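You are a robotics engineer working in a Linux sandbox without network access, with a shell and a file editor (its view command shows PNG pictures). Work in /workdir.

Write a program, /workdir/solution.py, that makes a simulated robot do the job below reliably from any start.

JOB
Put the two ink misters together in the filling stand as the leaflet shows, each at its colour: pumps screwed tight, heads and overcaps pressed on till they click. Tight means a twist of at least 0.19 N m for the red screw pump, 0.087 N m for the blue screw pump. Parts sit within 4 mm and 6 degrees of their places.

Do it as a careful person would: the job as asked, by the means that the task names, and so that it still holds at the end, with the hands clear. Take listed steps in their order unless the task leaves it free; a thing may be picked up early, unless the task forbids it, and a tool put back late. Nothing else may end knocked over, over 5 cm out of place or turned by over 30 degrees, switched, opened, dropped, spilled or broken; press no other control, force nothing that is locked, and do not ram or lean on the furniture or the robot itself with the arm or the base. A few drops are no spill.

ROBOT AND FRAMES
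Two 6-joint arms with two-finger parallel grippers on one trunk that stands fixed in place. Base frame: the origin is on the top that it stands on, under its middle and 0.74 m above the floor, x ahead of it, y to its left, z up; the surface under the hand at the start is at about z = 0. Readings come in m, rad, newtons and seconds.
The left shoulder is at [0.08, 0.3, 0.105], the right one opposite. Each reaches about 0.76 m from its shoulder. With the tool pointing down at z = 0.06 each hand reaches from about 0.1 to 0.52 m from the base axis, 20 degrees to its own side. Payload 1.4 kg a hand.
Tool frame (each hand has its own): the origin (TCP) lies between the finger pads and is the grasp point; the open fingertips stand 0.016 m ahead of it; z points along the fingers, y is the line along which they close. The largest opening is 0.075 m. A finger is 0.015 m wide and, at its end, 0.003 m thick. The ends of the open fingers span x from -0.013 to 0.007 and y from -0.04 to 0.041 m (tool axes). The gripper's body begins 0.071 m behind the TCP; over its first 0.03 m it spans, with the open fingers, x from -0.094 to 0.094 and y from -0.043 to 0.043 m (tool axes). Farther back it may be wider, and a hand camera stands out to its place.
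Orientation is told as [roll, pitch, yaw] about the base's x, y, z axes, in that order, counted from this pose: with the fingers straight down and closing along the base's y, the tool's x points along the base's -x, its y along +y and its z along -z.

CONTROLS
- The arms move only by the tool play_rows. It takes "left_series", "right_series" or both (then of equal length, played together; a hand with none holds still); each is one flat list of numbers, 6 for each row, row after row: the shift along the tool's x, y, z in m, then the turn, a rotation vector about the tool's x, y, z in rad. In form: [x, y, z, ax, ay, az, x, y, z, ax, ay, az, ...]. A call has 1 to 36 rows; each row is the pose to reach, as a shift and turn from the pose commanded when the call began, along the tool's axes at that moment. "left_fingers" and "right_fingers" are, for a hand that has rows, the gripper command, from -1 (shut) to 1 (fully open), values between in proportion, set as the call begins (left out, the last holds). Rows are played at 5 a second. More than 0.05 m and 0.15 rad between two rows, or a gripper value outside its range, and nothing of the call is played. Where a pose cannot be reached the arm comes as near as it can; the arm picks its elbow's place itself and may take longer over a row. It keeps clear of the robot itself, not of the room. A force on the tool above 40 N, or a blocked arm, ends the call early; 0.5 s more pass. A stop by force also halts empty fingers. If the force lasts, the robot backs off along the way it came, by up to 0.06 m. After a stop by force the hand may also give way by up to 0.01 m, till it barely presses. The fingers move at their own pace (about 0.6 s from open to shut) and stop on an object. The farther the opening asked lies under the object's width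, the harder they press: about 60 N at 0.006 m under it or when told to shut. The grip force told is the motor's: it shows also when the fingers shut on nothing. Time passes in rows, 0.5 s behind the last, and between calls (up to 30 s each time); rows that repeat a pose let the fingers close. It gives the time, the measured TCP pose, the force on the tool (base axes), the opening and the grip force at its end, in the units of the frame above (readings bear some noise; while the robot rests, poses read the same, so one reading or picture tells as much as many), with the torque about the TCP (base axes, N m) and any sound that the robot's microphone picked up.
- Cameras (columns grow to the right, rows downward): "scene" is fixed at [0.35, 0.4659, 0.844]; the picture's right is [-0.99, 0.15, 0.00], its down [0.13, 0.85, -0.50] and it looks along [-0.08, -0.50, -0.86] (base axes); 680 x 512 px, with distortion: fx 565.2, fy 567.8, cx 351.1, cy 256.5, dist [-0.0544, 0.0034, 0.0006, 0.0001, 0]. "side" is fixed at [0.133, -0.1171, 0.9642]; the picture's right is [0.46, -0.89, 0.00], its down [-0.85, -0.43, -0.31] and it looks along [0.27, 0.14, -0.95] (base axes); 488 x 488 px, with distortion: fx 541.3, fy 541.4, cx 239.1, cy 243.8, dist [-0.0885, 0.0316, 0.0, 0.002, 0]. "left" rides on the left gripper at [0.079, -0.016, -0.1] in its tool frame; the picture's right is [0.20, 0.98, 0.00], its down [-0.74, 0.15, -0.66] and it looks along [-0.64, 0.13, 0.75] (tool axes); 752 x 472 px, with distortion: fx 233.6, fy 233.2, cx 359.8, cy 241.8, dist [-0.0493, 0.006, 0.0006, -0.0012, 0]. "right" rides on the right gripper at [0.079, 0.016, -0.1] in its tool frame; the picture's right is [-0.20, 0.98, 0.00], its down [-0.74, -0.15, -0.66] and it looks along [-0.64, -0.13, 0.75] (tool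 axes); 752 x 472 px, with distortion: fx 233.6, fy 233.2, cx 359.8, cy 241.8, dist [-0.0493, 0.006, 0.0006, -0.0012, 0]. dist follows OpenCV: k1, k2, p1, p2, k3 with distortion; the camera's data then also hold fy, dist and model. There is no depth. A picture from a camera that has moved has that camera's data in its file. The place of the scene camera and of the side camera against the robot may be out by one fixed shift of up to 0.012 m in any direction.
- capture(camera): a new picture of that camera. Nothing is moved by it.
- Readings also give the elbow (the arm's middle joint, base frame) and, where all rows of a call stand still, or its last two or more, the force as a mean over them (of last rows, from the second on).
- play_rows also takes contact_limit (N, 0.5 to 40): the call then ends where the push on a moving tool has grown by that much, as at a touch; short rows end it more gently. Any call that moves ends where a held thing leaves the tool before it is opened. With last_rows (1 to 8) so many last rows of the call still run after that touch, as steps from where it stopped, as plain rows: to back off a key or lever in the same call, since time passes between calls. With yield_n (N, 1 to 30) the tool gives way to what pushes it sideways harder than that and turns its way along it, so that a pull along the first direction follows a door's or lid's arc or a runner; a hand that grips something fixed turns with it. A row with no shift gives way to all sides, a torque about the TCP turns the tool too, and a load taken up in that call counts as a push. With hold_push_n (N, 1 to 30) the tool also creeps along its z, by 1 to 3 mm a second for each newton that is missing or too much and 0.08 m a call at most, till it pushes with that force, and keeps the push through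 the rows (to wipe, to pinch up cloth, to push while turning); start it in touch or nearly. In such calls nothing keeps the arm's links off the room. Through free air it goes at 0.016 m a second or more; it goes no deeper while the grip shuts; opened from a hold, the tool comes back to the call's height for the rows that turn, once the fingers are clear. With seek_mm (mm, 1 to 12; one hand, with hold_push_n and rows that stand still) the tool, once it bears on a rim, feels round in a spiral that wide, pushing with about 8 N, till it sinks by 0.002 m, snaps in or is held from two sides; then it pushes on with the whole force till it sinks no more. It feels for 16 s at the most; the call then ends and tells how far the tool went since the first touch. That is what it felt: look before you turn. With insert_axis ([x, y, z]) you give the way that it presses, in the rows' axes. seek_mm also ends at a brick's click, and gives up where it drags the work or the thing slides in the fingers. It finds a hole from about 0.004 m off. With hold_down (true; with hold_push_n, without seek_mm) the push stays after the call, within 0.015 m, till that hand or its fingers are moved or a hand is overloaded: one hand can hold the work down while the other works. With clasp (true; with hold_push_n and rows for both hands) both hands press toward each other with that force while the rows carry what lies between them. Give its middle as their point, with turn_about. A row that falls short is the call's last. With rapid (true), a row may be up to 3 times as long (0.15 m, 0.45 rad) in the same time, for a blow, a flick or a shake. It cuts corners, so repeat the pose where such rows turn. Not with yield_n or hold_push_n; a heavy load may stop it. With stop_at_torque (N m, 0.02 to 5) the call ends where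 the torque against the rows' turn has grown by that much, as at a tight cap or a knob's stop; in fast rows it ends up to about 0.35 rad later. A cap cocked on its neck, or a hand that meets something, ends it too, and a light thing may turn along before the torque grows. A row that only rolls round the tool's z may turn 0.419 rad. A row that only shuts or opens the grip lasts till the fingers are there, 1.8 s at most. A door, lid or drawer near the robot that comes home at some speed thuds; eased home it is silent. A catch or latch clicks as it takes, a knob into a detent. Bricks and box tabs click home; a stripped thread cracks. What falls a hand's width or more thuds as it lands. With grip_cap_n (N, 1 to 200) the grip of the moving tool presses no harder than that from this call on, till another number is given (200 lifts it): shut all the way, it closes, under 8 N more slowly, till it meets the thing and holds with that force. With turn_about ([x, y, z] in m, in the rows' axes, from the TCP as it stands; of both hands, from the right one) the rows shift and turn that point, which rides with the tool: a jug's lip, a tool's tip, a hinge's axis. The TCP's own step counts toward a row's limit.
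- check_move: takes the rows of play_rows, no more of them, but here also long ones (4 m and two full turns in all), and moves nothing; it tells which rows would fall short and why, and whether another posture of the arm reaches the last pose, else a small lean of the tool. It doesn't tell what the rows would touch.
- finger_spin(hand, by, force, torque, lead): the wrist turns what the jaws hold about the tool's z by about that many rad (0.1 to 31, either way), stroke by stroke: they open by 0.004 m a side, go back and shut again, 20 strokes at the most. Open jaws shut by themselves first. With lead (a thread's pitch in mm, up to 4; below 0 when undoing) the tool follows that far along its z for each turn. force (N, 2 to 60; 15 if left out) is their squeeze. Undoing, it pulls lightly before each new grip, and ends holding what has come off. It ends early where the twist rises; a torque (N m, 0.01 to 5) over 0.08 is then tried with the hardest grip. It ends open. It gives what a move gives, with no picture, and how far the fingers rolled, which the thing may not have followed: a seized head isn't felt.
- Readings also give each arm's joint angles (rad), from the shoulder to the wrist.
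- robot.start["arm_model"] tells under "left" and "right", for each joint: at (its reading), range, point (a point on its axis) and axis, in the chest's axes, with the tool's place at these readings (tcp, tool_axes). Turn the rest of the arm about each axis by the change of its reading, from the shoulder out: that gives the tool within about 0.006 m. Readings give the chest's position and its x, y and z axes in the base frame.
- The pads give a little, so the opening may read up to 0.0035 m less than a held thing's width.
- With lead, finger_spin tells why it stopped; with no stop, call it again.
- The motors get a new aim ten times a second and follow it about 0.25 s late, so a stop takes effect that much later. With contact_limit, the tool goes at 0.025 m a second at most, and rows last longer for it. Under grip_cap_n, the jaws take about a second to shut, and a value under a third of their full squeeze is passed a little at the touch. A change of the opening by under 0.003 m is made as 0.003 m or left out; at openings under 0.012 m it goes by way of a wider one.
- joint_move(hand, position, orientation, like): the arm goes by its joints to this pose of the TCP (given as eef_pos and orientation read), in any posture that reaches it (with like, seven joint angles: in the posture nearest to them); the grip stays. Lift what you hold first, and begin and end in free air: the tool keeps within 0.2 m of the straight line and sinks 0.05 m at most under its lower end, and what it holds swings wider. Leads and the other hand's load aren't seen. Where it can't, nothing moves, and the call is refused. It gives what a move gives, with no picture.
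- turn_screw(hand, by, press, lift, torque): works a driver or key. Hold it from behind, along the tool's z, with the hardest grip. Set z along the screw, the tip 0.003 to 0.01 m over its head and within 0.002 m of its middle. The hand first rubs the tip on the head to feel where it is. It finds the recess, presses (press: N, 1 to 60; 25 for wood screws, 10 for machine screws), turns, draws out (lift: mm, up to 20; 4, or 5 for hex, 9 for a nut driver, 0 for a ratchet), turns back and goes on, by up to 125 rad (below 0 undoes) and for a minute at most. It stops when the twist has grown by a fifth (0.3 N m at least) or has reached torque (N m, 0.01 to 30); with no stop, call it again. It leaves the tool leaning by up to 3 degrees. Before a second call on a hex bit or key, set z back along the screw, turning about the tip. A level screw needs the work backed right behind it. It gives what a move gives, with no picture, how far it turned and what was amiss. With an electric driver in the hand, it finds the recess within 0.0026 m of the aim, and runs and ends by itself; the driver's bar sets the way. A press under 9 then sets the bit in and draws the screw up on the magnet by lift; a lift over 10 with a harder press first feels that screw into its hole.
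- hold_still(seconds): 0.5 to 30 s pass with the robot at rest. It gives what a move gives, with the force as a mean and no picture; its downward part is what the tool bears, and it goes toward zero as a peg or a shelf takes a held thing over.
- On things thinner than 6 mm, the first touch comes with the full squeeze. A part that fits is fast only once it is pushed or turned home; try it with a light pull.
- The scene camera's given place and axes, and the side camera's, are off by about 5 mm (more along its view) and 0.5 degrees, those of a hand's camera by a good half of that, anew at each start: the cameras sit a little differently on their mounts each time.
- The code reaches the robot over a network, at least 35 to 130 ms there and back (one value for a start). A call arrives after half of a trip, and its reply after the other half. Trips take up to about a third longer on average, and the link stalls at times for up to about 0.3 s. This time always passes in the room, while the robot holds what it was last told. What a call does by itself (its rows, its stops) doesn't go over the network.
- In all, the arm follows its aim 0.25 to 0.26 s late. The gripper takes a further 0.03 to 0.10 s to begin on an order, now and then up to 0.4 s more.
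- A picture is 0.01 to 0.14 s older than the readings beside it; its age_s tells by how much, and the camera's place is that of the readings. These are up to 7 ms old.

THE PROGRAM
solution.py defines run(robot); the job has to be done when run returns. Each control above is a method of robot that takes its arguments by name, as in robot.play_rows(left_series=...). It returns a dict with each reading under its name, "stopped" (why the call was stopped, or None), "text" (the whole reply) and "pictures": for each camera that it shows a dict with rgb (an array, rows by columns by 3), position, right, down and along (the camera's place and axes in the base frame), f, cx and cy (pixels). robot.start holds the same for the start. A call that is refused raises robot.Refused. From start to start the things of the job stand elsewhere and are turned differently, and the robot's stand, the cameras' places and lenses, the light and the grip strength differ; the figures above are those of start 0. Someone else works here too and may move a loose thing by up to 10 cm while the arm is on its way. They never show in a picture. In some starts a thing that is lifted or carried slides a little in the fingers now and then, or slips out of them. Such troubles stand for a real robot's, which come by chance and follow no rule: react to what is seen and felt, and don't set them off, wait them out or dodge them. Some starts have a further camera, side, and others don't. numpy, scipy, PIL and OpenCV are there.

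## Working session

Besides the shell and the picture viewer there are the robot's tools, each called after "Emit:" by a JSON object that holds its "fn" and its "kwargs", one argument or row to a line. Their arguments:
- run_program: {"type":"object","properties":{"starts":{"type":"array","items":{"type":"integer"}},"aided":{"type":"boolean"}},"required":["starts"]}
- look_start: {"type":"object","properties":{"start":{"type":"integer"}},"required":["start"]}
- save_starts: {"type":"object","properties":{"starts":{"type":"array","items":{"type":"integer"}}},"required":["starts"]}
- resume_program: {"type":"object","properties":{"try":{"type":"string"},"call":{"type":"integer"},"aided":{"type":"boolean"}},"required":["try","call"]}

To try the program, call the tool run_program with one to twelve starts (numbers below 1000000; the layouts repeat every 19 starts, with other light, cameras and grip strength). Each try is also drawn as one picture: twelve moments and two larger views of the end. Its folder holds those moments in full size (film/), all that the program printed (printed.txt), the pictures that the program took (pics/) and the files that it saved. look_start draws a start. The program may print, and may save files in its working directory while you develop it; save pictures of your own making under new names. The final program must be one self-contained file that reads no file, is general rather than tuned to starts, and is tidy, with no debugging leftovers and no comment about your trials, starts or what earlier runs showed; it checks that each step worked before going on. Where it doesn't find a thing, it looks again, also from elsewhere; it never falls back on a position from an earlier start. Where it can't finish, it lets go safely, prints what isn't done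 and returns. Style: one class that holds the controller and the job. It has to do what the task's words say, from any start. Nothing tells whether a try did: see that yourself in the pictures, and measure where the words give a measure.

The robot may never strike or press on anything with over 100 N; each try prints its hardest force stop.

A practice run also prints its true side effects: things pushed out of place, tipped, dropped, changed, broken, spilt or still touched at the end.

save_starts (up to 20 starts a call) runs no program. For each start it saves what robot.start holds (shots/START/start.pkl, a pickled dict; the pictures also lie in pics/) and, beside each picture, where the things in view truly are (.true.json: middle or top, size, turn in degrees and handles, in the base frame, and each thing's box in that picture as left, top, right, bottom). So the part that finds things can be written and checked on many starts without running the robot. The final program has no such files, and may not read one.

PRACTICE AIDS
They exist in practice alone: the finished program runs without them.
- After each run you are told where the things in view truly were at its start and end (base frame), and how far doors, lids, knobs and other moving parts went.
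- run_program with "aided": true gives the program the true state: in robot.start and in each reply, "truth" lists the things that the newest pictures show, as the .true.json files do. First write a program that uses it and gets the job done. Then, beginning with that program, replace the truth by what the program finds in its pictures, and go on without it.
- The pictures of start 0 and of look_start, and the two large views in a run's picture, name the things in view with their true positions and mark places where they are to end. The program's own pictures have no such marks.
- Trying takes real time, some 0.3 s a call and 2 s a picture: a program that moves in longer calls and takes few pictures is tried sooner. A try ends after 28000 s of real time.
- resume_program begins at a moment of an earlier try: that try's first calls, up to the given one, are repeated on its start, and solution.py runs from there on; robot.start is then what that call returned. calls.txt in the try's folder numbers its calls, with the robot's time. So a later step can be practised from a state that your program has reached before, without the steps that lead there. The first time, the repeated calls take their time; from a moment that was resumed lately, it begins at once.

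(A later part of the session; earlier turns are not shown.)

```bash
cd /workdir && ls && wc -l src/*.py mister.py && cat solution.py && cat drop.sh fresh.sh res.sh build.sh
```

```text
__pycache__
a1.py
a2.py
a3.py
a4.py
a5.py
a6.py
a7.py
a8.py
an1.py
an2.py
an3.py
an4.py
an5.py
build.sh
cam.py
dev.py
devbase.py
devbase_old.py
drop.sh
dv.py
ed.py
fresh.sh
grid.py
kin.py
lg.sh
mister.py
mon.sh
mon.txt
ov.sh
p1.txt
p2.txt
pics
pv.py
py
res.sh
runs
shots
show.py
solution.py
src
start0
t1.py
t2.py
t3.py
t4.py
t5.py
view
   191 src/10_head.py
   185 src/20_view.py
   153 src/30_shapes.py
   221 src/40_seeing.py
   134 src/45_planning.py
   860 src/50_control.py
  1744 mister.py
  3488 total
import sys; sys.path.insert(0,'/workdir')
from devbase import *
def run(robot):
    s=Drop(robot); s.plan(3); s.patience=10; go(s)
cat > /workdir/solution.py <<F
import sys; sys.path.insert(0,'/workdir')
from devbase import *
def run(robot):
    s=Drop(robot); s.plan(${1:-3}); s.patience=${2:-12}; go(s)
F
cat > /workdir/solution.py <<F
import sys; sys.path.insert(0,'/workdir')
from devbase import *
def run(robot):
    s=Dev(robot); s.patience=${1:-2}; go(s)
F
cat > /workdir/solution.py <<F
import sys; sys.path.insert(0,'/workdir')
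from devbase import *
def run(robot):
    s=resume(robot,'$1',$2); s.patience=${3:-2}; go(s)
F
cd /workdir; cat src/*.py > mister.py
```

```bash
cd /workdir && cat src/50_control.py | head -520
```

```text
class Misters:
    """The controller of the two arms and the job that it does. A step that goes wrong raises RuntimeError."""

    def __init__(self, robot):
        self.robot = robot
        self.now = dict(robot.start)
        self.arms = {hand: make_arm(robot.start, hand) for hand in HANDS}
        for hand, arm in self.arms.items():
            arm.command, arm.adrift, arm.parked, arm.low = self.joints(hand), True, False, 0.0
            arm.play, arm.droop, arm.lag = np.zeros(6), np.zeros(6), FRICTION.copy()
            side = 1 if hand == "left" else -1
            arm.survey = [solve_joints(arm, [x, side * y, z], hand_pose(side * heading, lean, side * way), model=chain)[0]
                          for x, y, z, heading, lean, way in SURVEY]
        self.room = [make_thing("table", None, np.zeros(3))]
        self.things = {key: make_thing(*key) for key in [("stand", None), *product(PARTS, HOLES)]}
        self.views, self.pictures, self.sweeps = [], 0, 0
        self.current, self.choice, self.held = None, None, None

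    # ------------------------------------------------------------ readings

    def call(self, name, **arguments):
        try:
            reply = getattr(self.robot, name)(**arguments)
        except self.robot.Refused as refusal:
            raise RuntimeError(f"{name} was refused: {refusal}") from None
        self.now.update(reply)
        if self.current and any(sound in str(reply.get("heard")) for sound in ("snap", "click")):
            self.current.clicked = True
        return reply

    def read_pose(self, hand):
        roll, pitch, yaw = self.now[hand + "_orientation"]
        return np.array(self.now[hand + "_eef_pos"]), about(2, yaw) @ about(1, pitch) @ about(0, roll) @ DOWN

    def joints(self, hand):
        coarse = np.array(self.now[hand + "_joint angles"])[JOINTS]
        return (coarse + solve_joints(self.arms[hand], *self.read_pose(hand), coarse, chain, 2)[0]) / 2

    def pose(self, hand):
        return true_chain(self.arms[hand], self.joints(hand), self.arms[hand].play)[:2]

    # ------------------------------------------------------------ motion

    def play(self, hand, postures, **options):
        """Plays joint commands as rows, with further rows between those that lie too far apart."""
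        arm = self.arms[hand]
        postures = np.clip(np.vstack([arm.command, postures]), arm.limits[:, 0] + 0.004, arm.limits[:, 1] - 0.004)
        p, r = chain(arm, postures)[:2]
        sizes = np.maximum(np.linalg.norm(np.diff(p, axis=0), axis=1) / 0.046,
                           np.linalg.norm(turn_of(r[1:] @ inverse(r[:-1])), axis=1) / 0.143)
        rows = np.vstack([np.linspace(a, b, int(size) + 2)[1:] for a, b, size in zip(postures, postures[1:], sizes)])
        arm.parked = False
        for first in range(0, len(rows), 36):
            (p0, r0), (p, r) = chain(arm, arm.command)[:2], chain(arm, rows[first:first + 36])[:2]
            series = np.c_[(p - p0) @ r0, turn_of(r0.T @ r)].ravel().tolist()
            stopped = self.call("play_rows", **{hand + "_series": series}, **options)["stopped"]
            arm.command = self.joints(hand) if stopped else rows[first:first + 36][-1]
            arm.play = np.tanh((arm.command - arm.droop - self.joints(hand)) / 0.004)
            if stopped:
                arm.adrift = True
                raise RuntimeError(f"the {hand} arm was stopped: {stopped}")

    def grip(self, hand, opening, force=200):
        fingers = {hand + "_fingers": float(np.clip(opening / 0.0375 - 1, -1, 1))}
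        self.play(hand, [self.arms[hand].command] * (4 if opening else 7), grip_cap_n=force, **fingers)

    def anchor(self, hand):
        """Rows count from the pose commanded last; a joint move in free air makes that pose known."""
        arm = self.arms[hand]
        command = solve_joints(arm, *self.read_pose(hand), self.joints(hand), chain)[0]
        self.call("joint_move", hand=hand, position=list(self.now[hand + "_eef_pos"]),
                  orientation=list(self.now[hand + "_orientation"]))
        arm.command, arm.adrift, arm.droop = command, False, np.zeros(6)

    def glide(self, hand, p, r, free=True):
        """A slow straight move that leads every joint by its friction, and in free air learns that friction."""
        arm, start = self.arms[hand], self.joints(hand)
        p0, r0 = true_chain(arm, start)[:2]
        twist = turn_of(r @ r0.T)
        parts = np.linspace(0, 1, 3 + int(np.linalg.norm(p - p0) / 0.007 + np.linalg.norm(twist) / 0.06))[:, None]
        way, room = solve_joints(arm, p0 + (p - p0) * parts, turn(twist * parts) @ r0, start + 0 * parts)
        way = np.vstack([start, way[1:][np.cumprod(room[1:] > -0.05) > 0]])
        if len(way) > 1:
            signs = np.tanh(np.diff(way, axis=0) * len(way) / 0.003)
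            leads = np.maximum(arm.lag, free * signs[0] * (arm.command - arm.droop - start))
            rows = way[1:] + leads * signs + arm.droop
            self.play(hand, np.vstack([rows, rows[-1]]))
            steady = free * (np.abs(way[-1] - start) > 0.012) * (np.abs(signs.mean(0)) > 0.9)
            arm.lag += 0.5 * steady * (np.clip((rows[-1] - arm.droop - self.joints(hand)) * signs[-1], 0.003, 0.03) - arm.lag)

    def shift(self, hand, rise, free=True):
        p, r = self.pose(hand)
        self.glide(hand, p + rise * UP, r, free)

    def place(self, hand, goal, tolerance=0.001):
        """Brings the joints to a posture closely: shakes off their friction and makes up for the arm's droop."""
        arm = self.arms[hand]
        p, r = true_chain(arm, goal)[:2]
        if np.linalg.norm(p - self.pose(hand)[0]) > 0.005:
            self.glide(hand, p, r)
        for _ in range(3):
            centre = goal + arm.droop
            self.play(hand, np.vstack([centre, centre + SHAKE, centre]))
            arm.play = np.zeros(6)
            arm.droop = np.clip(arm.droop + 0.7 * (goal - self.joints(hand)), -0.025, 0.025)
            if np.linalg.norm(p - self.pose(hand)[0]) < tolerance:
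                break

    def swing(self, hand, point, depth):
        """Lowers a point of the tool by the shoulder alone, so that the other joints stay exactly where they are."""
        arm, q = self.arms[hand], self.joints(hand)
        p, r, points, axes = true_chain(arm, q)
        angle = -depth / jacobian(p + r @ point, points, axes)[2, 1]
        goal = arm.command.copy()
        goal[1] = q[1] + arm.droop[1] + np.sign(angle) * arm.lag[1] + angle
        self.play(hand, np.linspace(arm.command, goal, 3 + int(abs(goal[1] - arm.command[1]) / 0.006))[1:])

    def bearing(self, hand, q, force):
        """The commands with which the fingertips push down with a force in these postures."""
        arm = self.arms[hand]
        p, r, points, axes = true_chain(arm, q)
        torques = -force * jacobian(p + apply(r, FINGERTIP), points, axes)[..., 2, :]
        return q + arm.droop + torques / STIFFNESS + FRICTION * [0, 1, 1, 0, 0, 0] * bool(force)

    def push(self, hand, q, force):
        command = self.bearing(hand, q, force)
        self.play(hand, np.vstack([spaced(self.arms[hand], [self.arms[hand].command, command], 0.008), command]))

    def withdraw(self, hand):
        """Goes straight up from where the hand has been working low."""
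        arm = self.arms[hand]
        height, arm.low = arm.low - self.pose(hand)[0][2], 0.0
        if height > 0.003:
            self.shift(hand, height, free=False)

    def travel(self, hand, goal):
        """Takes a hand to a posture over a free way, the other one parked."""
        for other, arm in self.arms.items():
            if other != hand and not arm.parked:
                self.park(other)
        self.fly(hand, goal)

    def fly(self, hand, goal):
        arm = self.arms[hand]
        self.withdraw(hand)
        if arm.adrift:
            self.anchor(hand)
        stations = route(arm, self.joints(hand), goal, self.now[hand + "_opening"], self.obstacles(hand), self.load(hand))
        if stations is None:
            raise RuntimeError(f"the {hand} arm has no free way")
        stations = [arm.command, *(stations[1:] + arm.droop)]
        self.play(hand, np.vstack([np.vstack([spaced(arm, [a, b], 0.03), b]) for a, b in zip(stations, stations[1:])
                                   if a is stations[0] or np.abs(a - b).max() > 1e-3]))

    def park(self, hand):
        self.fly(hand, self.arms[hand].survey[-1])
        self.arms[hand].parked = True

    # ------------------------------------------------------------ the scene

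    def resting(self, *but):
        """The room and the things whose places are known."""
        but += (self.held.thing,) if self.held else ()
        return self.room + [thing for thing in self.things.values()
                            if thing.t is not None and not any(thing is other for other in but)]

    def obstacles(self, hand, *but):
        other = self.arms[HANDS[hand == "left"]]
        return self.resting(*but) + gripper_things(*true_chain(other, other.survey[-1])[:2], 0.075)

    def load(self, hand):
        if not self.held or self.held.hand != hand:
            return np.zeros((0, 3))
        return surface(self.held.thing.pieces, 0.012) @ self.held.r.T + self.held.t

    def base_of(self, part):
        return self.things[("stand", None) if part.kind == "bottle" else ("bottle", part.colour)]

    def on_axis(self, part, z):
        """The point at a height on the axis of the part's place."""
        base = self.base_of(part)
        foot = base.t + base.r @ HOLES[part.colour] if part.kind == "bottle" else base.t
        return foot + base.r[:, 2] * (z - foot[2])

    def home(self, part):
        """The part where it is to be let go of."""
        return moved(part, self.on_axis(part, PARTS[part.kind].seat + THREAD * (part.kind == "pump")), np.eye(3))

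    def at_home(self, part):
        return (np.linalg.norm(part.t - self.on_axis(part, part.t[2])) < 0.003 and part.r[2, 2] > 0.996
                and PARTS[part.kind].seat - 0.003 < part.t[2] < self.home(part).t[2] + 0.0035 + 0.001 * (part.kind == "cap"))

    # ------------------------------------------------------------ seeing

    def look(self, hand, free=True):
        """A picture from a hand, its camera placed by the arm's calibration and by the board's grid."""
        arm = self.arms[hand]
        free = free and not (self.held and self.held.thing.kind == "bottle")
        view = make_view(self.call("capture", camera=hand)["pictures"][hand])
        p, r = self.read_pose(hand)
        shot = Record(q=self.joints(hand), play=arm.play, mount_t=(view.t - p) @ r, mount_r=r.T @ view.r)
        view.t, view.r, j = camera_pose(arm, shot)
        information = gauge(view, j @ arm.spread @ j.T + POSE_NOISE * (4 if free else 16))
        if information is not None and free:
            shot.t, shot.r, shot.information = view.t, view.r, information
            arm.shots.append(shot)
            calibrate(arm)
        self.pictures += 1
        view.hand, view.shot, view.number, view.opening = hand, shot, self.pictures, self.now[hand + "_opening"]
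        view.slack = 2.0 if information is None else 0.5
        mount(view, arm)
        self.views = self.views[-39:] + [view]
        if information is not None and view.t[2] > 0.14:
            self.review(view)
        return view

    def around(self, thing, view):
        """What else may hide the thing in a view."""
        holds_other = self.held and self.held.thing is not thing and self.held.hand == view.hand
        return self.resting(thing) + ([carried(self.held, *view.tool)] if holds_other else [])

    def review(self, view):
        """Notes the things that a view shows not to be where they were."""
        for thing in self.resting():
            if thing.kind in RESTS and thing.missed is None and not thing.seated:
                fit = fit_thing(thing, [view], self.around(thing, view), resting_doubt(thing, 0.003), (6, 3))
                if fit.expected > 30 and fit.support < 0.25:
                    thing.missed = view.number

    def follow(self, thing, view):
        """Updates a resting thing's place from one view. In the fingers' shade a part of its outline has to do."""
        others = self.around(thing, view)
        fit = near = fit_thing(thing, [view], others, resting_doubt(thing, 0.001))
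        if near.expected < 12:
            return
        if near.support < 0.65:
            fit = favoured(near, fit_thing(thing, [view], others, resting_doubt(thing), (14, 8, 5, 3, 2)))
        if fit.support > 0.58:
            thing.t, thing.r, thing.missed = fit.t, fit.r, None
        elif near.support < 0.4 or np.linalg.norm(near.t - thing.t) > 0.002:
            thing.missed = thing.missed or view.number
            raise RuntimeError(f"the {name_of(thing)} isn't seen where it was")

    def confirm(self, part, view, planned, others_too=True):
        """Makes sure that a plan still holds."""
        self.follow(part, view)
        if np.linalg.norm(part.t - planned) > 0.004 or others_too and any(thing.missed for thing in self.resting()):
            raise RuntimeError("things have moved")

    def look_at(self, point, way=None):
        """A view of a point from a direction, or else from one that the latest views haven't had."""
        r = hand_pose(np.arange(24) * np.pi / 12, np.array([[0.0], [0.3], [0.6]])) + np.zeros((4, 1, 1, 1, 1))
        p = point - r[..., 0] * 0.025 - r[..., 2] * np.array([0.05, 0.09, 0.13, 0.16])[:, None, None, None]
        p, r = p[p[..., 2] > 0.135], r[p[..., 2] > 0.135]
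        sights = p + r @ [0.079, 0, -0.1] - point
        far, sights = np.linalg.norm(sights, axis=1), unit(sights)
        if way is None:
            earlier = unit([view.t - point for view in self.views[-4:]])
            merit = np.minimum(np.arccos(np.clip(sights @ earlier.T, -1, 1)).min(1), 0.7)
        else:
            merit = 2 * sights @ way
        merit += (cast(self.resting(), point + 0.003 * UP, sights).depths > far) - 2 * far
        options = []
        for hand in [self.held.hand] if self.held else HANDS:
            q, worth = rate(self.arms[hand], p, r, self.now[hand + "_opening"], 0, self.obstacles(hand), self.load(hand))
            scores = np.where(worth > 0.7, worth + merit - 0.15 * self.arms[hand].parked, -9)
            options.append((scores.max(), hand, q[scores.argmax()]))
        score, hand, q = max(options, key=lambda option: option[0])
        if score < -8:
            raise RuntimeError("no camera can be brought to look")
        self.travel(hand, q)
        return self.look(hand)

    def sweep(self):
        """Views of the whole board, with the cameras turned differently from one time to the next."""
        roll, self.sweeps = np.eye(6)[5] * (0, 0.5, -0.5, 0.25, -0.25)[self.sweeps % 5], self.sweeps + 1
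        for hand in [self.held.hand] if self.held else HANDS:
            arm = self.arms[hand]
            for q in arm.survey:
                self.travel(hand, np.clip(q + roll, arm.limits[:, 0] + 0.02, arm.limits[:, 1] - 0.02))
                self.look(hand)

    def link_arms(self):
        """Each arm counts the grid's cells from its own readings; the stand as both see it makes the counts agree."""
        known = self.room + [make_thing("board", None, find_board(self.views))]
        sides = [[view for view in self.views if view.hand == hand] for hand in HANDS]
        stand = best_fit(fit for views in sides for fit in search(make_thing("stand"), views, known))
        if not stand:
            return False
        shifted = [moved(stand, stand.t + GRID * np.array([i, j, 0]), stand.r) for i, j in product(range(-3, 4), repeat=2)]
        stands = [best_fit(fit_thing(guess, views, known, resting_doubt(guess, 0.002), (3, 2)) for guess in shifted)
                  for views in sides]
        if min(stand.support for stand in stands) < 0.6:
            return False
        arm, shift = self.arms["right"], np.round((stands[0].t - stands[1].t) / GRID) * GRID
        arm.errors[:3] += shift
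        for record in arm.shots + [view for view in self.views if view.hand == "right"]:
            record.t = record.t + shift
        for view in self.views:
            mount(view, self.arms[view.hand])
        self.room += [make_thing("board", None, find_board(self.views))]
        self.room += [make_thing("base", None, (arm.points[0] + arm.errors[:3]) * [1, 1, 0]) for arm in self.arms.values()]
        return True

    def possible(self, fit, known):
        """No part lies inside another thing, or lower on its mister than its seat."""
        if fit.kind not in PARTS:
            return True
        if np.linalg.norm(fit.t - self.on_axis(fit, fit.t[2])) < 0.006:
            return fit.t[2] > PARTS[fit.kind].seat - 0.003
        centres = np.array([piece.centre for piece in fit.pieces if piece.edged])
        return clearance(known, centres @ fit.r.T + fit.t).min() > 0

    def candidate(self, thing):
        """The best place for a missed thing in the views since then: loose, or on its mister."""
        views = [view for view in self.views if view.number >= thing.missed]
        known = [other for other in self.resting(thing) if other.missed is None]
        fits = search(thing, views, known)
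        if thing.seated:
            fits += [fit_thing(self.home(thing), views[-6:], known, resting_doubt(thing), (9, 6, 4, 3, 2))]
        if thing is self.current:
            home, doubt = self.home(thing), np.diag([0.001, 0.001, 0.003, 0.01, 0.01, 0.01]) ** 2
            fits += [fit_thing(moved(home, home.t + rise * UP, home.r), views[-6:], known, doubt, (9, 6, 4, 3, 2))
                     for rise in (-0.005, 0, 0.005, 0.012, 0.022)]
        fits = sorted((fit for fit in fits if self.possible(fit, known)), key=lambda fit: -fit.support)
        if fits and fits[0].support < 0.75:
            freer = (leaning(fit, views, known) for fit in fits[:4])
            return favoured(fits[0], best_fit(fit for fit in freer if self.possible(fit, known)) or fits[0])
        return best_fit(fits)

    def find(self, thing):
        """Finds a missed thing again: in the latest views, then from other sides, then all over the board."""
        for attempt in range(12):
            fit = self.candidate(thing)
            if fit and fit.support > 0.64 and fit.sightings > 1:
                break
            likely = fit if fit and fit.support > (0.5 if attempt else 0.64) else thing
            if attempt % 4 == 3 or likely.t is None:
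                thing.missed = self.pictures + 1
                self.sweep()
            else:
                self.look_at(middle_of(likely))
        else:
            raise RuntimeError(f"the {name_of(thing)} isn't found")
        thing.facing = thing.kind not in SMALL or thing.facing and np.linalg.norm(fit.t - thing.t) < 0.004
        thing.t, thing.r, thing.since, thing.missed = fit.t, fit.r, thing.missed, None
        if thing.seated:
            self.follow(self.base_of(thing), self.views[-1])
            thing.seated = self.at_home(thing)
        if thing.kind == "pump":
            self.place_rack()
        for other in self.things.values():
            if other.seated and thing.kind == "stand":
                other.t = self.home(other).t

    def place_rack(self):
        """The rack stands under the pumps that hang in it."""
        hanging = [pump for pump in self.resting() if pump.kind == "pump" and pump.missed is None
                   and abs(pump.t[2] - RACK_Z) < 0.002 and pump.r[2, 2] > 0.99]
        if len(hanging) == 2:
            x, y, _ = hanging[1].t - hanging[0].t
            self.things.setdefault(("rack", None), make_thing("rack", None, np.zeros(3))).r = about(2, np.arctan2(y, x))
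        rack = self.things.get(("rack", None))
        if rack and hanging:
            rack.t = np.mean([pump.t - rack.r @ HOOKS[pump.colour] for pump in hanging], 0) * [1, 1, 0] + MAT_Z * UP

    def refresh(self):
        for thing in list(self.things.values()):
            if thing.missed is not None and not (self.held and self.held.thing is thing):
                self.find(thing)

    def tell_ends(self, part):
        """Makes the open end of a cap or head its foot, looking at its ends if the views so far don't tell."""
        length = PARTS[part.kind].length
        for attempt in range(4):
            evidence = hollowness(part, [view for view in self.views if view.number >= part.since], self.resting(part))
            if abs(evidence) > 0.8 or attempt == 3:
                break
            axis = part.r[:, 2] * (np.sign(part.r[2, 2]) if abs(part.r[2, 2]) > 0.7 else (-1) ** attempt)
            self.follow(part, self.look_at(middle_of(part) + axis * (length / 2 + 0.002), unit(axis + 0.5 * UP)))
        if evidence < 0:
            part.t, part.r = part.t + part.r[:, 2] * length, part.r @ DOWN
        part.facing = True

    # ------------------------------------------------------------ picking and putting

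    def open_spots(self, part):
        """An open spot of the board for each hand."""
        spots = self.room[1].t + [(x, y, 0.03) for x in np.arange(-0.11, 0.11, 0.02) for y in np.arange(-0.34, 0.35, 0.02)]
        openness = clearance(self.resting(part)[len(self.room):], spots, 0.07)
        return [spots[(openness - 0.15 * np.linalg.norm(spots[:, :2] - [0.3, y], axis=1)).argmax()] for y in (0.16, -0.16)]

    def grips(self, hand, posed, part, styles, limit=9.0):
        return rate_grips(self.arms[hand], posed, styles, self.obstacles(hand, part), limit)

    def detours(self, part):
        """Poses to let go of the part in, each with the worth of the best grip that takes it on from there to its
        place. A head or cap that is upside down is let go of aslant, so that it falls on its side."""
        styles, spots, inverted, found = grip_styles(part.kind), self.open_spots(part), part.r[2, 2] < -0.5, []
        homes = {hand: self.grips(hand, self.home(part), part, styles).worth for hand in HANDS}
        rests = RESTS[part.kind][1:] if inverted or part.kind == "pump" else RESTS[part.kind]
        for spot, (tilt, _, _) in product(spots, rests):
            for spin in about(2, np.arange(12 if tilt else 1) * np.pi / 6):
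                rest = laid(part, spot, spin @ about(1, tilt))
                onward = max((self.grips(hand, rest, part, styles, homes[hand]).worth - styles.awkward).max()
                             for hand in HANDS)
                found += [(laid(part, spot, spin @ about(1, tilt + slant)), max(onward, 0.05) - 0.2 * slant)
                          for slant in ((0, 0.25, 0.5) if inverted else (0,))]
        return found + [(laid(part, spot, part.r), -0.5) for spot in spots]

    def choose_grip(self, part):
        """A grip that also suits the part's place, or else a rest on the way. Grips that gave trouble count less."""
        styles = grip_styles(part.kind)
        picks = {hand: self.grips(hand, part, part, styles) for hand in HANDS}

        def options(posed, cost):
            for hand, pick in picks.items():
                worth = self.grips(hand, posed, part, styles, pick.worth).worth
                yield from ((worth[k] - styles.awkward[k] - cost - 0.25 * part.tried.count((hand, k)), hand, k)
                            for k in np.flatnonzero(worth))

        found = list(options(self.home(part), 0))
        if max(found, default=(-9,))[0] < 0.2 and any(pick.worth.any() for pick in picks.values()):
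            found += [option for rest, onward in self.detours(part) for option in options(rest, 0.9 - min(onward, 0.6))]
        if found:
            _, hand, k = max(found)
            self.choice = hand, k
            return hand, picks[hand].p[k], picks[hand].r[k], picks[hand].opening[k], styles.width[k]

    def choose_nudge(self, part):
        """A free way to push a part toward the open: the hand, the tool's pose behind the part, and its shift."""
        middle, things = middle_of(part), self.resting(part)[len(self.room):]
        cloud = surface([piece for piece in part.pieces if piece.edged], 0.008) @ part.r.T + part.t + 0.002 * UP
        ways = about(2, np.arange(24) * np.pi / 12)[:, 0]
        gaps = clearance(things, cloud + ways[:, None, None] * np.linspace(0, 0.04, 5)[:, None, None]).min(-1)
        ends = middle + 0.04 * ways
        merit = clearance(things, ends, 0.07) - 0.5 * np.linalg.norm(ends[:, None] - self.open_spots(part), axis=2).min(1)
        merit -= [0.01 * part.tried.count(k) for k in range(len(ways))]
        r = hand_pose(np.arange(12)[:, None, None] * np.pi / 6, np.array([[0.15], [0.45], [0.75]]),
                      np.arange(8) * np.pi / 4).reshape(-1, 3, 3)
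        for k in sorted(np.flatnonzero(gaps.min(1) > min(gaps[0, 0], 0.0015) - 0.0005), key=lambda k: -merit[k]):
            tips = middle - ways[k] * (((middle - cloud) @ ways[k]).max() + 0.012)
            p, options = np.r_[tips[:2], lowest(part) + 0.006] - r[..., 2] * FINGERTIP[2], []
            for hand, arm in self.arms.items():
                first, worth = rate(arm, p, r, 0, 0.04, self.obstacles(hand))
                for reach in (0.025, 0.05):
                    q, then = rate(arm, p + reach * ways[k], r, 0, 0.04, self.obstacles(hand, part), wanted=worth > 0)
                    worth = np.minimum(worth, then) * (np.abs(q - first).max(1) < 0.8)
                options.append((worth.max(), hand, worth.argmax()))
            worth, hand, pose = max(options)
            if worth > 0.4:
                part.tried.append(int(k))
                return hand, p[pose], r[pose], 0.05 * ways[k]
        raise RuntimeError(f"there is no room to get at the {name_of(part)}")

    def nudge(self, part):
        """Pushes a part that can't be gripped along its floor with the shut fingertips."""
        if part.kind not in SMALL and part.r[2, 2] > 0.9:
            raise RuntimeError(f"there is no room to grip the {name_of(part)}")
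        hand, p, r, shift = self.choose_nudge(part)
        self.grip(hand, 0, 20)
        self.travel(hand, self.posture(hand, p + 0.04 * UP, r))
        self.arms[hand].low = p[2] + 0.04
        self.place(hand, self.posture(hand, p + 0.035 * UP, r))
        self.confirm(part, self.look(hand), part.t)
        p, r = self.in_arm_frame(self.views[-1], p, r)
        part.missed = self.pictures + 1
        self.place(hand, self.posture(hand, p, r))
        self.glide(hand, p + shift, r, free=False)
        self.withdraw(hand)

    def in_arm_frame(self, view, p, r=np.eye(3)):
        """A pose seen in the view just taken, as the arm's joints would place it."""
        (p0, r0), (p1, r1) = view.tool, self.pose(view.hand)
        return p1 + r1 @ r0.T @ (p - p0), r1 @ r0.T @ r

    def posture(self, hand, p, r):
        q, room = solve_joints(self.arms[hand], p, r)
        if room < 0:
            raise RuntimeError(f"the {hand} arm doesn't reach")
        return q

    def pick(self, part):
        size, plan = PARTS[part.kind], self.choose_grip(part)
        if not plan:
            return self.nudge(part)
        hand, p, r, opening, width = plan
        arm, planned = self.arms[hand], moved(part, part.t, part.r)
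        self.grip(hand, opening)
        self.travel(hand, self.posture(hand, p + size.lift * UP, r))
        top = max((piece.points @ part.r[2]).max() for piece in part.pieces) + part.t[2]
        for step in range(6):
            view = self.look(hand)
            self.confirm(part, view, planned.t, step < 2)
            change = part.r @ planned.r.T
            goal = self.in_arm_frame(view, part.t + change @ (p - planned.t), change @ r)
            arm.low = p[2] + size.lift
            if step == 0:
                self.place(hand, self.posture(hand, goal[0] + min(top + 0.024 - p[2], size.lift) * UP, goal[1]))
            elif (np.abs((goal[0] - self.pose(hand)[0]) @ r) < np.array([0.0015, 0.0012, 0.001]) * (1 + step / 4)).all():
                break
            else:
                self.glide(hand, *goal)
        else:
            raise RuntimeError(f"the fingers don't come to the {name_of(part)}")
        self.grip(hand, 0, size.force)
        view = self.look(hand, free=False)
        fit, (p, r) = fit_thing(part, [view], self.around(part, view), resting_doubt(part, 0.001)), view.tool
        held = self.held = Record(hand=hand, thing=part, width=width, opening=opening, t=(fit.t - p) @ r, r=r.T @ fit.r)
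        held.patience = len(part.tried) + (-1 if aslant(part) else 1 if part.kind in SMALL else 5)
        self.check_grip()
        square_in_fingers(held)
        posed = carried(held, p, r)
        fit = self.fit_held(posed, view, 1)
        held.seen, held.bias = relative(fit, view.t, view.r), relative(posed, fit.t, fit.r)
        self.withdraw(hand)

    def gripping(self):
        return -0.0045 < self.now[self.held.hand + "_opening"] - self.held.width < 0.0025
```

```bash
cd /workdir && cat src/50_control.py | tail -n +521
```

```text
    def check_grip(self):
        if not self.gripping():
            raise RuntimeError(f"the {name_of(self.held.thing)} isn't in the grip")

    def fit_held(self, posed, view, play):
        """The held part as a view shows it, given some play to slide down and to turn between the pads."""
        (p, r), axes = view.tool, np.kron(np.eye(2), view.tool[1])
        spread = np.array([0.0004, 0.0002, 0.0004, 0.004, 0.025, 0.004]) * [play, 1, play, 1, play, 1]
        doubt = axes @ np.diag(spread ** 2) @ axes.T + np.diag([0, 0, 0.003 * min(play, 1), 0, 0, 0]) ** 2
        return fit_thing(posed, [view], self.around(self.held.thing, view),
                         pivoted(doubt, p + r[:, 2] * PARTS[posed.kind].depth - posed.t), (9, 6, 4, 3, 2) if play >= 1 else (2,))

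    def check_hold(self, view):
        """Looks whether the part has slid in the fingers. The picture taken at the grip tells how far such a fit errs."""
        self.check_grip()
        held = self.held
        posed = carried(held.seen, view.t, view.r)
        best = self.fit_held(posed, view, 0.1)
        needed = max(best.support + 0.06 + 3 / (best.expected + 1), 0.45)
        for slide, play in ((0, 1), (0.005, 3), (0.012, 3), (0.02, 3)):
            if needed < 0.8:
                fit = self.fit_held(moved(posed, posed.t - slide * UP, posed.r), view, play)
                if fit.support > needed:
                    best, needed = fit, fit.support + 0.03
        held.seen, found = relative(best, view.t, view.r), relative(carried(held.bias, best.t, best.r), *view.tool)
        held.t, held.r = found.t, found.r

    def release(self):
        """Opens the fingers and notes where the part was let go of."""
        held, self.held = self.held, None
        part = carried(held, *self.pose(held.hand))
        held.thing.t, held.thing.r = part.t, part.r
        self.grip(held.hand, held.opening)
        self.withdraw(held.hand)

    def lose(self):
        """Lets go of the part where it has to be looked for afterwards."""
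        part = self.held.thing
        part.missed, part.facing = self.pictures + 1, part.kind not in SMALL
        self.release()

    def stance_for(self, posed):
        """The best tool pose that brings the held part to a pose."""
        held = self.held
        style = Record(p=-(held.t @ held.r)[None], r=held.r.T[None], width=np.array([held.width]))
        found = self.grips(held.hand, posed, held.thing, style)
        return Record(worth=found.worth[0], p=found.p[0], r=found.r[0], opening=found.opening[0])

    def carry(self, stance):
        hand, lift = self.held.hand, PARTS[self.held.thing.kind].lift
        self.travel(hand, self.posture(hand, stance.p + lift * UP, stance.r))
        self.arms[hand].low, self.held.opening = stance.p[2] + lift, stance.opening

    def set_aside(self):
        """Puts the held part down on the board, so that it can be gripped in a better way."""
        hand, part = self.held.hand, self.held.thing
        options = [(self.stance_for(rest), onward) for rest, onward in self.detours(part)]
        options = [(min(stance.worth, onward) + 0.1 * stance.worth, stance) for stance, onward in options if stance.worth]
        if not options:
            raise RuntimeError(f"there is no room to put the {name_of(part)} down")
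        _, stance = max(options, key=lambda option: option[0])
        self.carry(stance)
        self.check_hold(self.look(hand))
        self.place(hand, self.posture(hand, stance.p + 0.02 * UP, stance.r))
        view = self.look(hand)
        self.check_hold(view)
        self.shift(hand, MAT_Z - lowest(carried(self.held, *view.tool)), free=False)
        self.lose()

    def aim(self, hand, part, z, tolerance, height=0.0, offset=(0, 0, 0)):
        """Brings the fingertips, or a height on the held part, closely above a point of the part's place, such that a
        swing of the shoulder lands on it. Returns that point of the tool and how far above it is."""
        arm, gap = self.arms[hand], 0.006
        for attempt in range(6):
            view = self.look(hand)
            if self.held:
                self.check_hold(view)
            self.follow(self.base_of(part), view)
            p, r = self.pose(hand)
            target = self.in_arm_frame(view, self.on_axis(part, z))[0] + offset
            point = self.held.t + self.held.r[:, 2] * height if self.held else CORNER
            upright = righting(r @ self.held.r[:, 2]) @ r if self.held else r
            goal = self.posture(hand, target - upright @ point, upright)
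            way = jacobian(target, *true_chain(arm, goal)[2:])[:3, 1]
            rise = (p + r @ point - target)[2]
            miss = np.linalg.norm(p + r @ point - target - way * rise / way[2])
            if attempt and miss < tolerance + 0.0002 * attempt and abs(rise - gap) < 0.003:
                return point, rise
            self.place(hand, goal + np.eye(6)[1] * gap / way[2], 0.0007)
        raise RuntimeError(f"the {name_of(part)} doesn't come over its place")

    def enter(self, height, rim, tolerance, depth, force, needed):
        """Leads a height on the held part past the rim that it has to clear, trying a little aside if it sits up."""
        hand, part = self.held.hand, self.held.thing
        across = unit(self.pose(hand)[1][:, 1] * [1, 1, 0])
        ahead = np.cross(UP, across)
        for offset in max(1.3 * tolerance, 0.0007) * np.array([0 * UP, ahead, -ahead, 0 * UP, across, -across]):
            point, rise = self.aim(hand, part, rim, tolerance, height, offset)
            self.swing(hand, point, rise + depth)
            if force:
                self.press(hand, [force])
            self.check_grip()
            posed = carried(self.held, *self.look(hand, free=False).tool)
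            if part.clicked or posed.t[2] + posed.r[2, 2] * height < rim - needed:
                return
            self.swing(hand, point, -0.008)
        raise RuntimeError(f"the {name_of(part)} doesn't go in")

    def put(self):
        """Carries the held part to its place and lets go of it there."""
        hand, part = self.held.hand, self.held.thing
        stance = self.stance_for(self.home(part))
        if not stance.worth or len(part.tried) > self.held.patience:
            return self.set_aside()
        self.carry(stance)
        for entry in ENTRIES[part.kind]:
            self.enter(*entry)
        if part.kind == "bottle":
            self.shift(hand, PARTS["bottle"].seat - 0.001 - carried(self.held, *self.pose(hand)).t[2], free=False)
            self.press(hand, [3])
        if part.kind == "head" and stance.r[2, 2] < -0.8:
            self.press(hand, (8, 14, 20, 26))
        self.release()
        self.inspect(hand, part)

    # ------------------------------------------------------------ fastening

    def inspect(self, hand, part):
        """Measures a part that has been put on its place."""
        view, base = self.look(hand), self.base_of(part)
        self.follow(base, view)
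        posed = moved(part, self.on_axis(part, part.t[2]), np.eye(3))
        doubt = np.diag([0.0003, 0.0003, 0.004, 0.01, 0.01, 0.01]) ** 2
        if part.kind == "bottle":
            posed, doubt = self.home(part), resting_doubt(posed, 0.002)
        fit = fit_thing(posed, [view], self.around(part, view), doubt, (9, 6, 4, 3, 2))
        if fit.support < 0.48 or not self.at_home(fit):
            part.missed = view.number
            raise RuntimeError(f"the {name_of(part)} isn't seen on its place")
        part.t, part.r, part.missed = fit.t, fit.r, None

    def press(self, hand, forces):
        """Pushes down harder and harder till something clicks."""
        q = self.joints(hand)
        for force in forces:
            if not self.current.clicked:
                self.push(hand, q, force)
        self.push(hand, q, 0)

    def stances(self, part, z, leans, opening, *but):
        """For each hand: postures with the fingertips on the part's axis, by lean and heading, and their worth."""
        r = hand_pose(np.arange(48) * -np.pi / 24, np.array(leans)[:, None])
        p = self.on_axis(part, z) - r @ FINGERTIP
        return {hand: rate(arm, p, r, opening, 0.03, self.obstacles(hand, *but)) for hand, arm in self.arms.items()}

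    def press_home(self, part):
        """Presses a head or cap down with the shut fingertips."""
        top, leans = part.t[2] + PARTS[part.kind].length, np.array([0.1, 0.2, 0.35, 0.5])
        stances = self.stances(part, top, leans, 0, part, self.base_of(part))
        scores = {hand: (worth > 0) * (worth - 0.4 * leans[:, None] + 1) for hand, (_, worth) in stances.items()}
        hand = max(HANDS, key=lambda hand: scores[hand].max() - 0.05 * self.arms[hand].parked)
        if not scores[hand].any():
            raise RuntimeError(f"there is no room to press the {name_of(part)}")
        p, r = true_chain(self.arms[hand], stances[hand][0].reshape(-1, 6)[scores[hand].argmax()])[:2]
        self.grip(hand, 0, 20)
        self.travel(hand, self.posture(hand, p + 0.03 * UP, r))
        self.arms[hand].low = p[2] + 0.03
        ahead = unit(r[:, 0] * [1, 1, 0]) * (0, 0.0015, 0, -0.0015)[len(part.tried) % 4]
        point, rise = self.aim(hand, part, top, 0.001, offset=ahead)
        self.swing(hand, point, rise + 0.004)
        self.press(hand, (10, 16, 22, 28, 33))
        self.withdraw(hand)
        self.grip(hand, 0.05)
        self.inspect(hand, part)

    def plan_strokes(self, pump):
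        """The hand and the tool axes of the longest clockwise stroke round the pump."""
        options = []
        for hand, (q, worth) in self.stances(pump, GRIP_Z, (0.26, 0.2, 0.35, 0.45), 0.046).items():
            for lean, first in np.argwhere(worth > 0.4):
                k = (first + np.arange(21)) % 48
                smooth = np.r_[True, np.abs(np.diff(q[lean, k], axis=0)).max(1) < 0.35]
                k = k[np.cumprod((worth[lean, k] > 0.4) & smooth) > 0]
                options.append((len(k) - 1.5 * lean + 3 * worth[lean, k].mean(), hand, q[lean, k]))
        _, hand, postures = max(options, key=lambda option: option[0], default=(0, None, []))
        if len(postures) < 5:
            raise RuntimeError(f"there is no room to turn the {name_of(pump)}")
        return hand, true_chain(self.arms[hand], postures)[1]

    def stroke(self, hand, pump, axes, force, firm):
        """Grips the pump's step, bears down, so that the bottle can't turn along, and turns briskly, so that it can't
        creep. Returns the twists that were read on the way."""
        arm, z = self.arms[hand], pump.t[2] + GRIP_Z - PARTS["pump"].seat
        tips = self.in_arm_frame(self.views[-1], self.on_axis(pump, z))[0]
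        way = solve_joints(arm, tips - axes @ FINGERTIP, axes)[0]
        self.place(hand, way[0], 0.0015)
        self.grip(hand, 0, 200 if firm else 30)
        if not 0.015 < self.now[hand + "_opening"] < 0.029:
            raise RuntimeError(f"the {name_of(pump)} isn't in the grip")
        self.push(hand, way[0], force)
        twists = []
        for part in np.array_split(way[1:], len(way) // 5 if firm else 1):
            self.play(hand, self.bearing(hand, part, force))
            twists.append(self.now[hand + "_moment"][2])
        self.push(hand, self.joints(hand), 0)
        self.grip(hand, 0.046)
        self.play(hand, way[::-1] + arm.droop)
        return twists

    def screw(self, pump):
        """Runs the pump down its thread and tightens it. The wrist's own friction shows in the twist that is read."""
        hand, axes = self.plan_strokes(pump)
        p = self.on_axis(pump, pump.t[2] + GRIP_Z - PARTS["pump"].seat + 0.03) - axes[0] @ FINGERTIP
        self.grip(hand, 0.046)
        self.travel(hand, self.posture(hand, p, axes[0]))
        self.arms[hand].low = p[2]
        needed, force, twists = TIGHT[pump.colour], 12 + 110 * TIGHT[pump.colour], []
        for _ in range(6 + 150 // len(axes)):
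            self.inspect(hand, pump)
            if sum(twist > needed + WRIST_FRICTION for twist in twists) >= 3:
                return self.withdraw(hand)
            if pump.t[2] > PARTS["pump"].seat + 0.0025:
                self.stroke(hand, pump, axes, 8, firm=False)
            else:
                twists += self.stroke(hand, pump, axes, min(force + max(len(twists) - 6, 0), 35), firm=True)
        raise RuntimeError(f"the {name_of(pump)} doesn't get tight")

    def fasten(self, part):
        """Makes a part that is on its place fast, and from then on counts it as one with its bottle."""
        if part.kind == "pump":
            self.screw(part)
        elif part.kind in SMALL and not part.clicked:
            self.press_home(part)
            if not part.clicked:
                part.missed = self.pictures
                raise RuntimeError(f"the {name_of(part)} doesn't click")
        part.seated = True
        if part.kind != "bottle":
            rise = (PARTS[part.kind].seat - PARTS["bottle"].seat) * UP
            self.base_of(part).pieces = self.base_of(part).pieces + [
                convex((piece.points + rise) * 1000, piece.tint, piece.edged) for piece in part.pieces]
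            del self.things[part.kind, part.colour]

    # ------------------------------------------------------------ the job

    def survey(self):
        for hand, arm in self.arms.items():
            p, r = self.read_pose(hand)
            way = solve_joints(arm, p + [[0, 0, 0.025], [-0.08, 0, 0.04]], r, model=chain)[0]
            self.play(hand, spaced(arm, [arm.command, *way], 0.03))
        for _ in range(5):
            self.views = []
            self.sweep()
            if self.link_arms():
                break
        else:
            raise RuntimeError("the stand isn't found")
        self.refresh()

    def undone(self):
        return [part for part in self.things.values() if part.kind in PARTS and not part.seated]

    def advance(self):
        """Does the next step with a part of the first kind that isn't done."""
        self.refresh()
        parts = [part for part in self.undone() if part.kind == self.undone()[0].kind]
        part = self.current = min(parts, key=lambda part: part.put_off)
        if self.held:
            self.put() if self.held.thing is part else self.set_aside()
        elif self.at_home(part):
            self.fasten(part)
        elif not part.facing:
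            self.tell_ends(part)
        else:
            part.clicked = False
            self.pick(part)

    def recover(self):
        """After a step went wrong: keeps a part that is still well held, else lets go, and draws the hands back."""
        if self.held and (self.held.thing.clicked or not self.gripping()):
            self.lose()
        for hand, arm in self.arms.items():
            if arm.low and not self.held:
                self.push(hand, self.joints(hand), 0)
                self.grip(hand, max(self.now[hand + "_opening"], 0.046 * (self.now[hand + "_grip_force"] > 2)))
            self.withdraw(hand)

    def assemble(self):
        """Goes on step by step. A part that can't be got at is looked at anew, and the other of its kind goes first."""
        trouble, setbacks = None, 0
        for _ in range(120):
            try:
                if trouble:
                    self.recover()
                self.advance()
                trouble = None
            except RuntimeError as error:
                trouble, setbacks = error, setbacks + 1
                if setbacks > 30:
                    raise
                if self.current:
                    self.current.tried.append(self.choice)
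                if "no room" in str(trouble) and not self.held:
                    self.current.missed, self.current.put_off = self.pictures + 1, setbacks
            if not self.undone():
                return
        raise RuntimeError("it makes no headway")

    def let_go(self):
        """Lowers what is still held onto whatever is under it, and opens the fingers."""
        hand = self.held.hand
        p, r = self.pose(hand)
        points = np.vstack([self.load(hand), FINGERTIP]) @ r.T + p
        self.arms[hand].low = p[2]
        self.shift(hand, -min(cast(self.resting(), point, -UP[None]).depths[0] for point in points), free=False)
        self.release()

    def retire(self):
        """Leaves the hands empty and clear of the work."""
        for step in (self.recover, self.set_aside, self.let_go, self.release):
            if self.held or step == self.recover:
                with suppress(RuntimeError):
                    step()
        for hand in HANDS * 2:
            if not self.arms[hand].parked:
                with suppress(RuntimeError):
                    self.park(hand)

    def work(self):
        try:
            self.survey()
            self.assemble()
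            print("Both misters are put together.")
        except RuntimeError as trouble:
            print(f"Stopped, since {trouble}. Not done: {', '.join(map(name_of, self.undone()))}.")
        self.retire()


def run(robot):
    Misters(robot).work()
```

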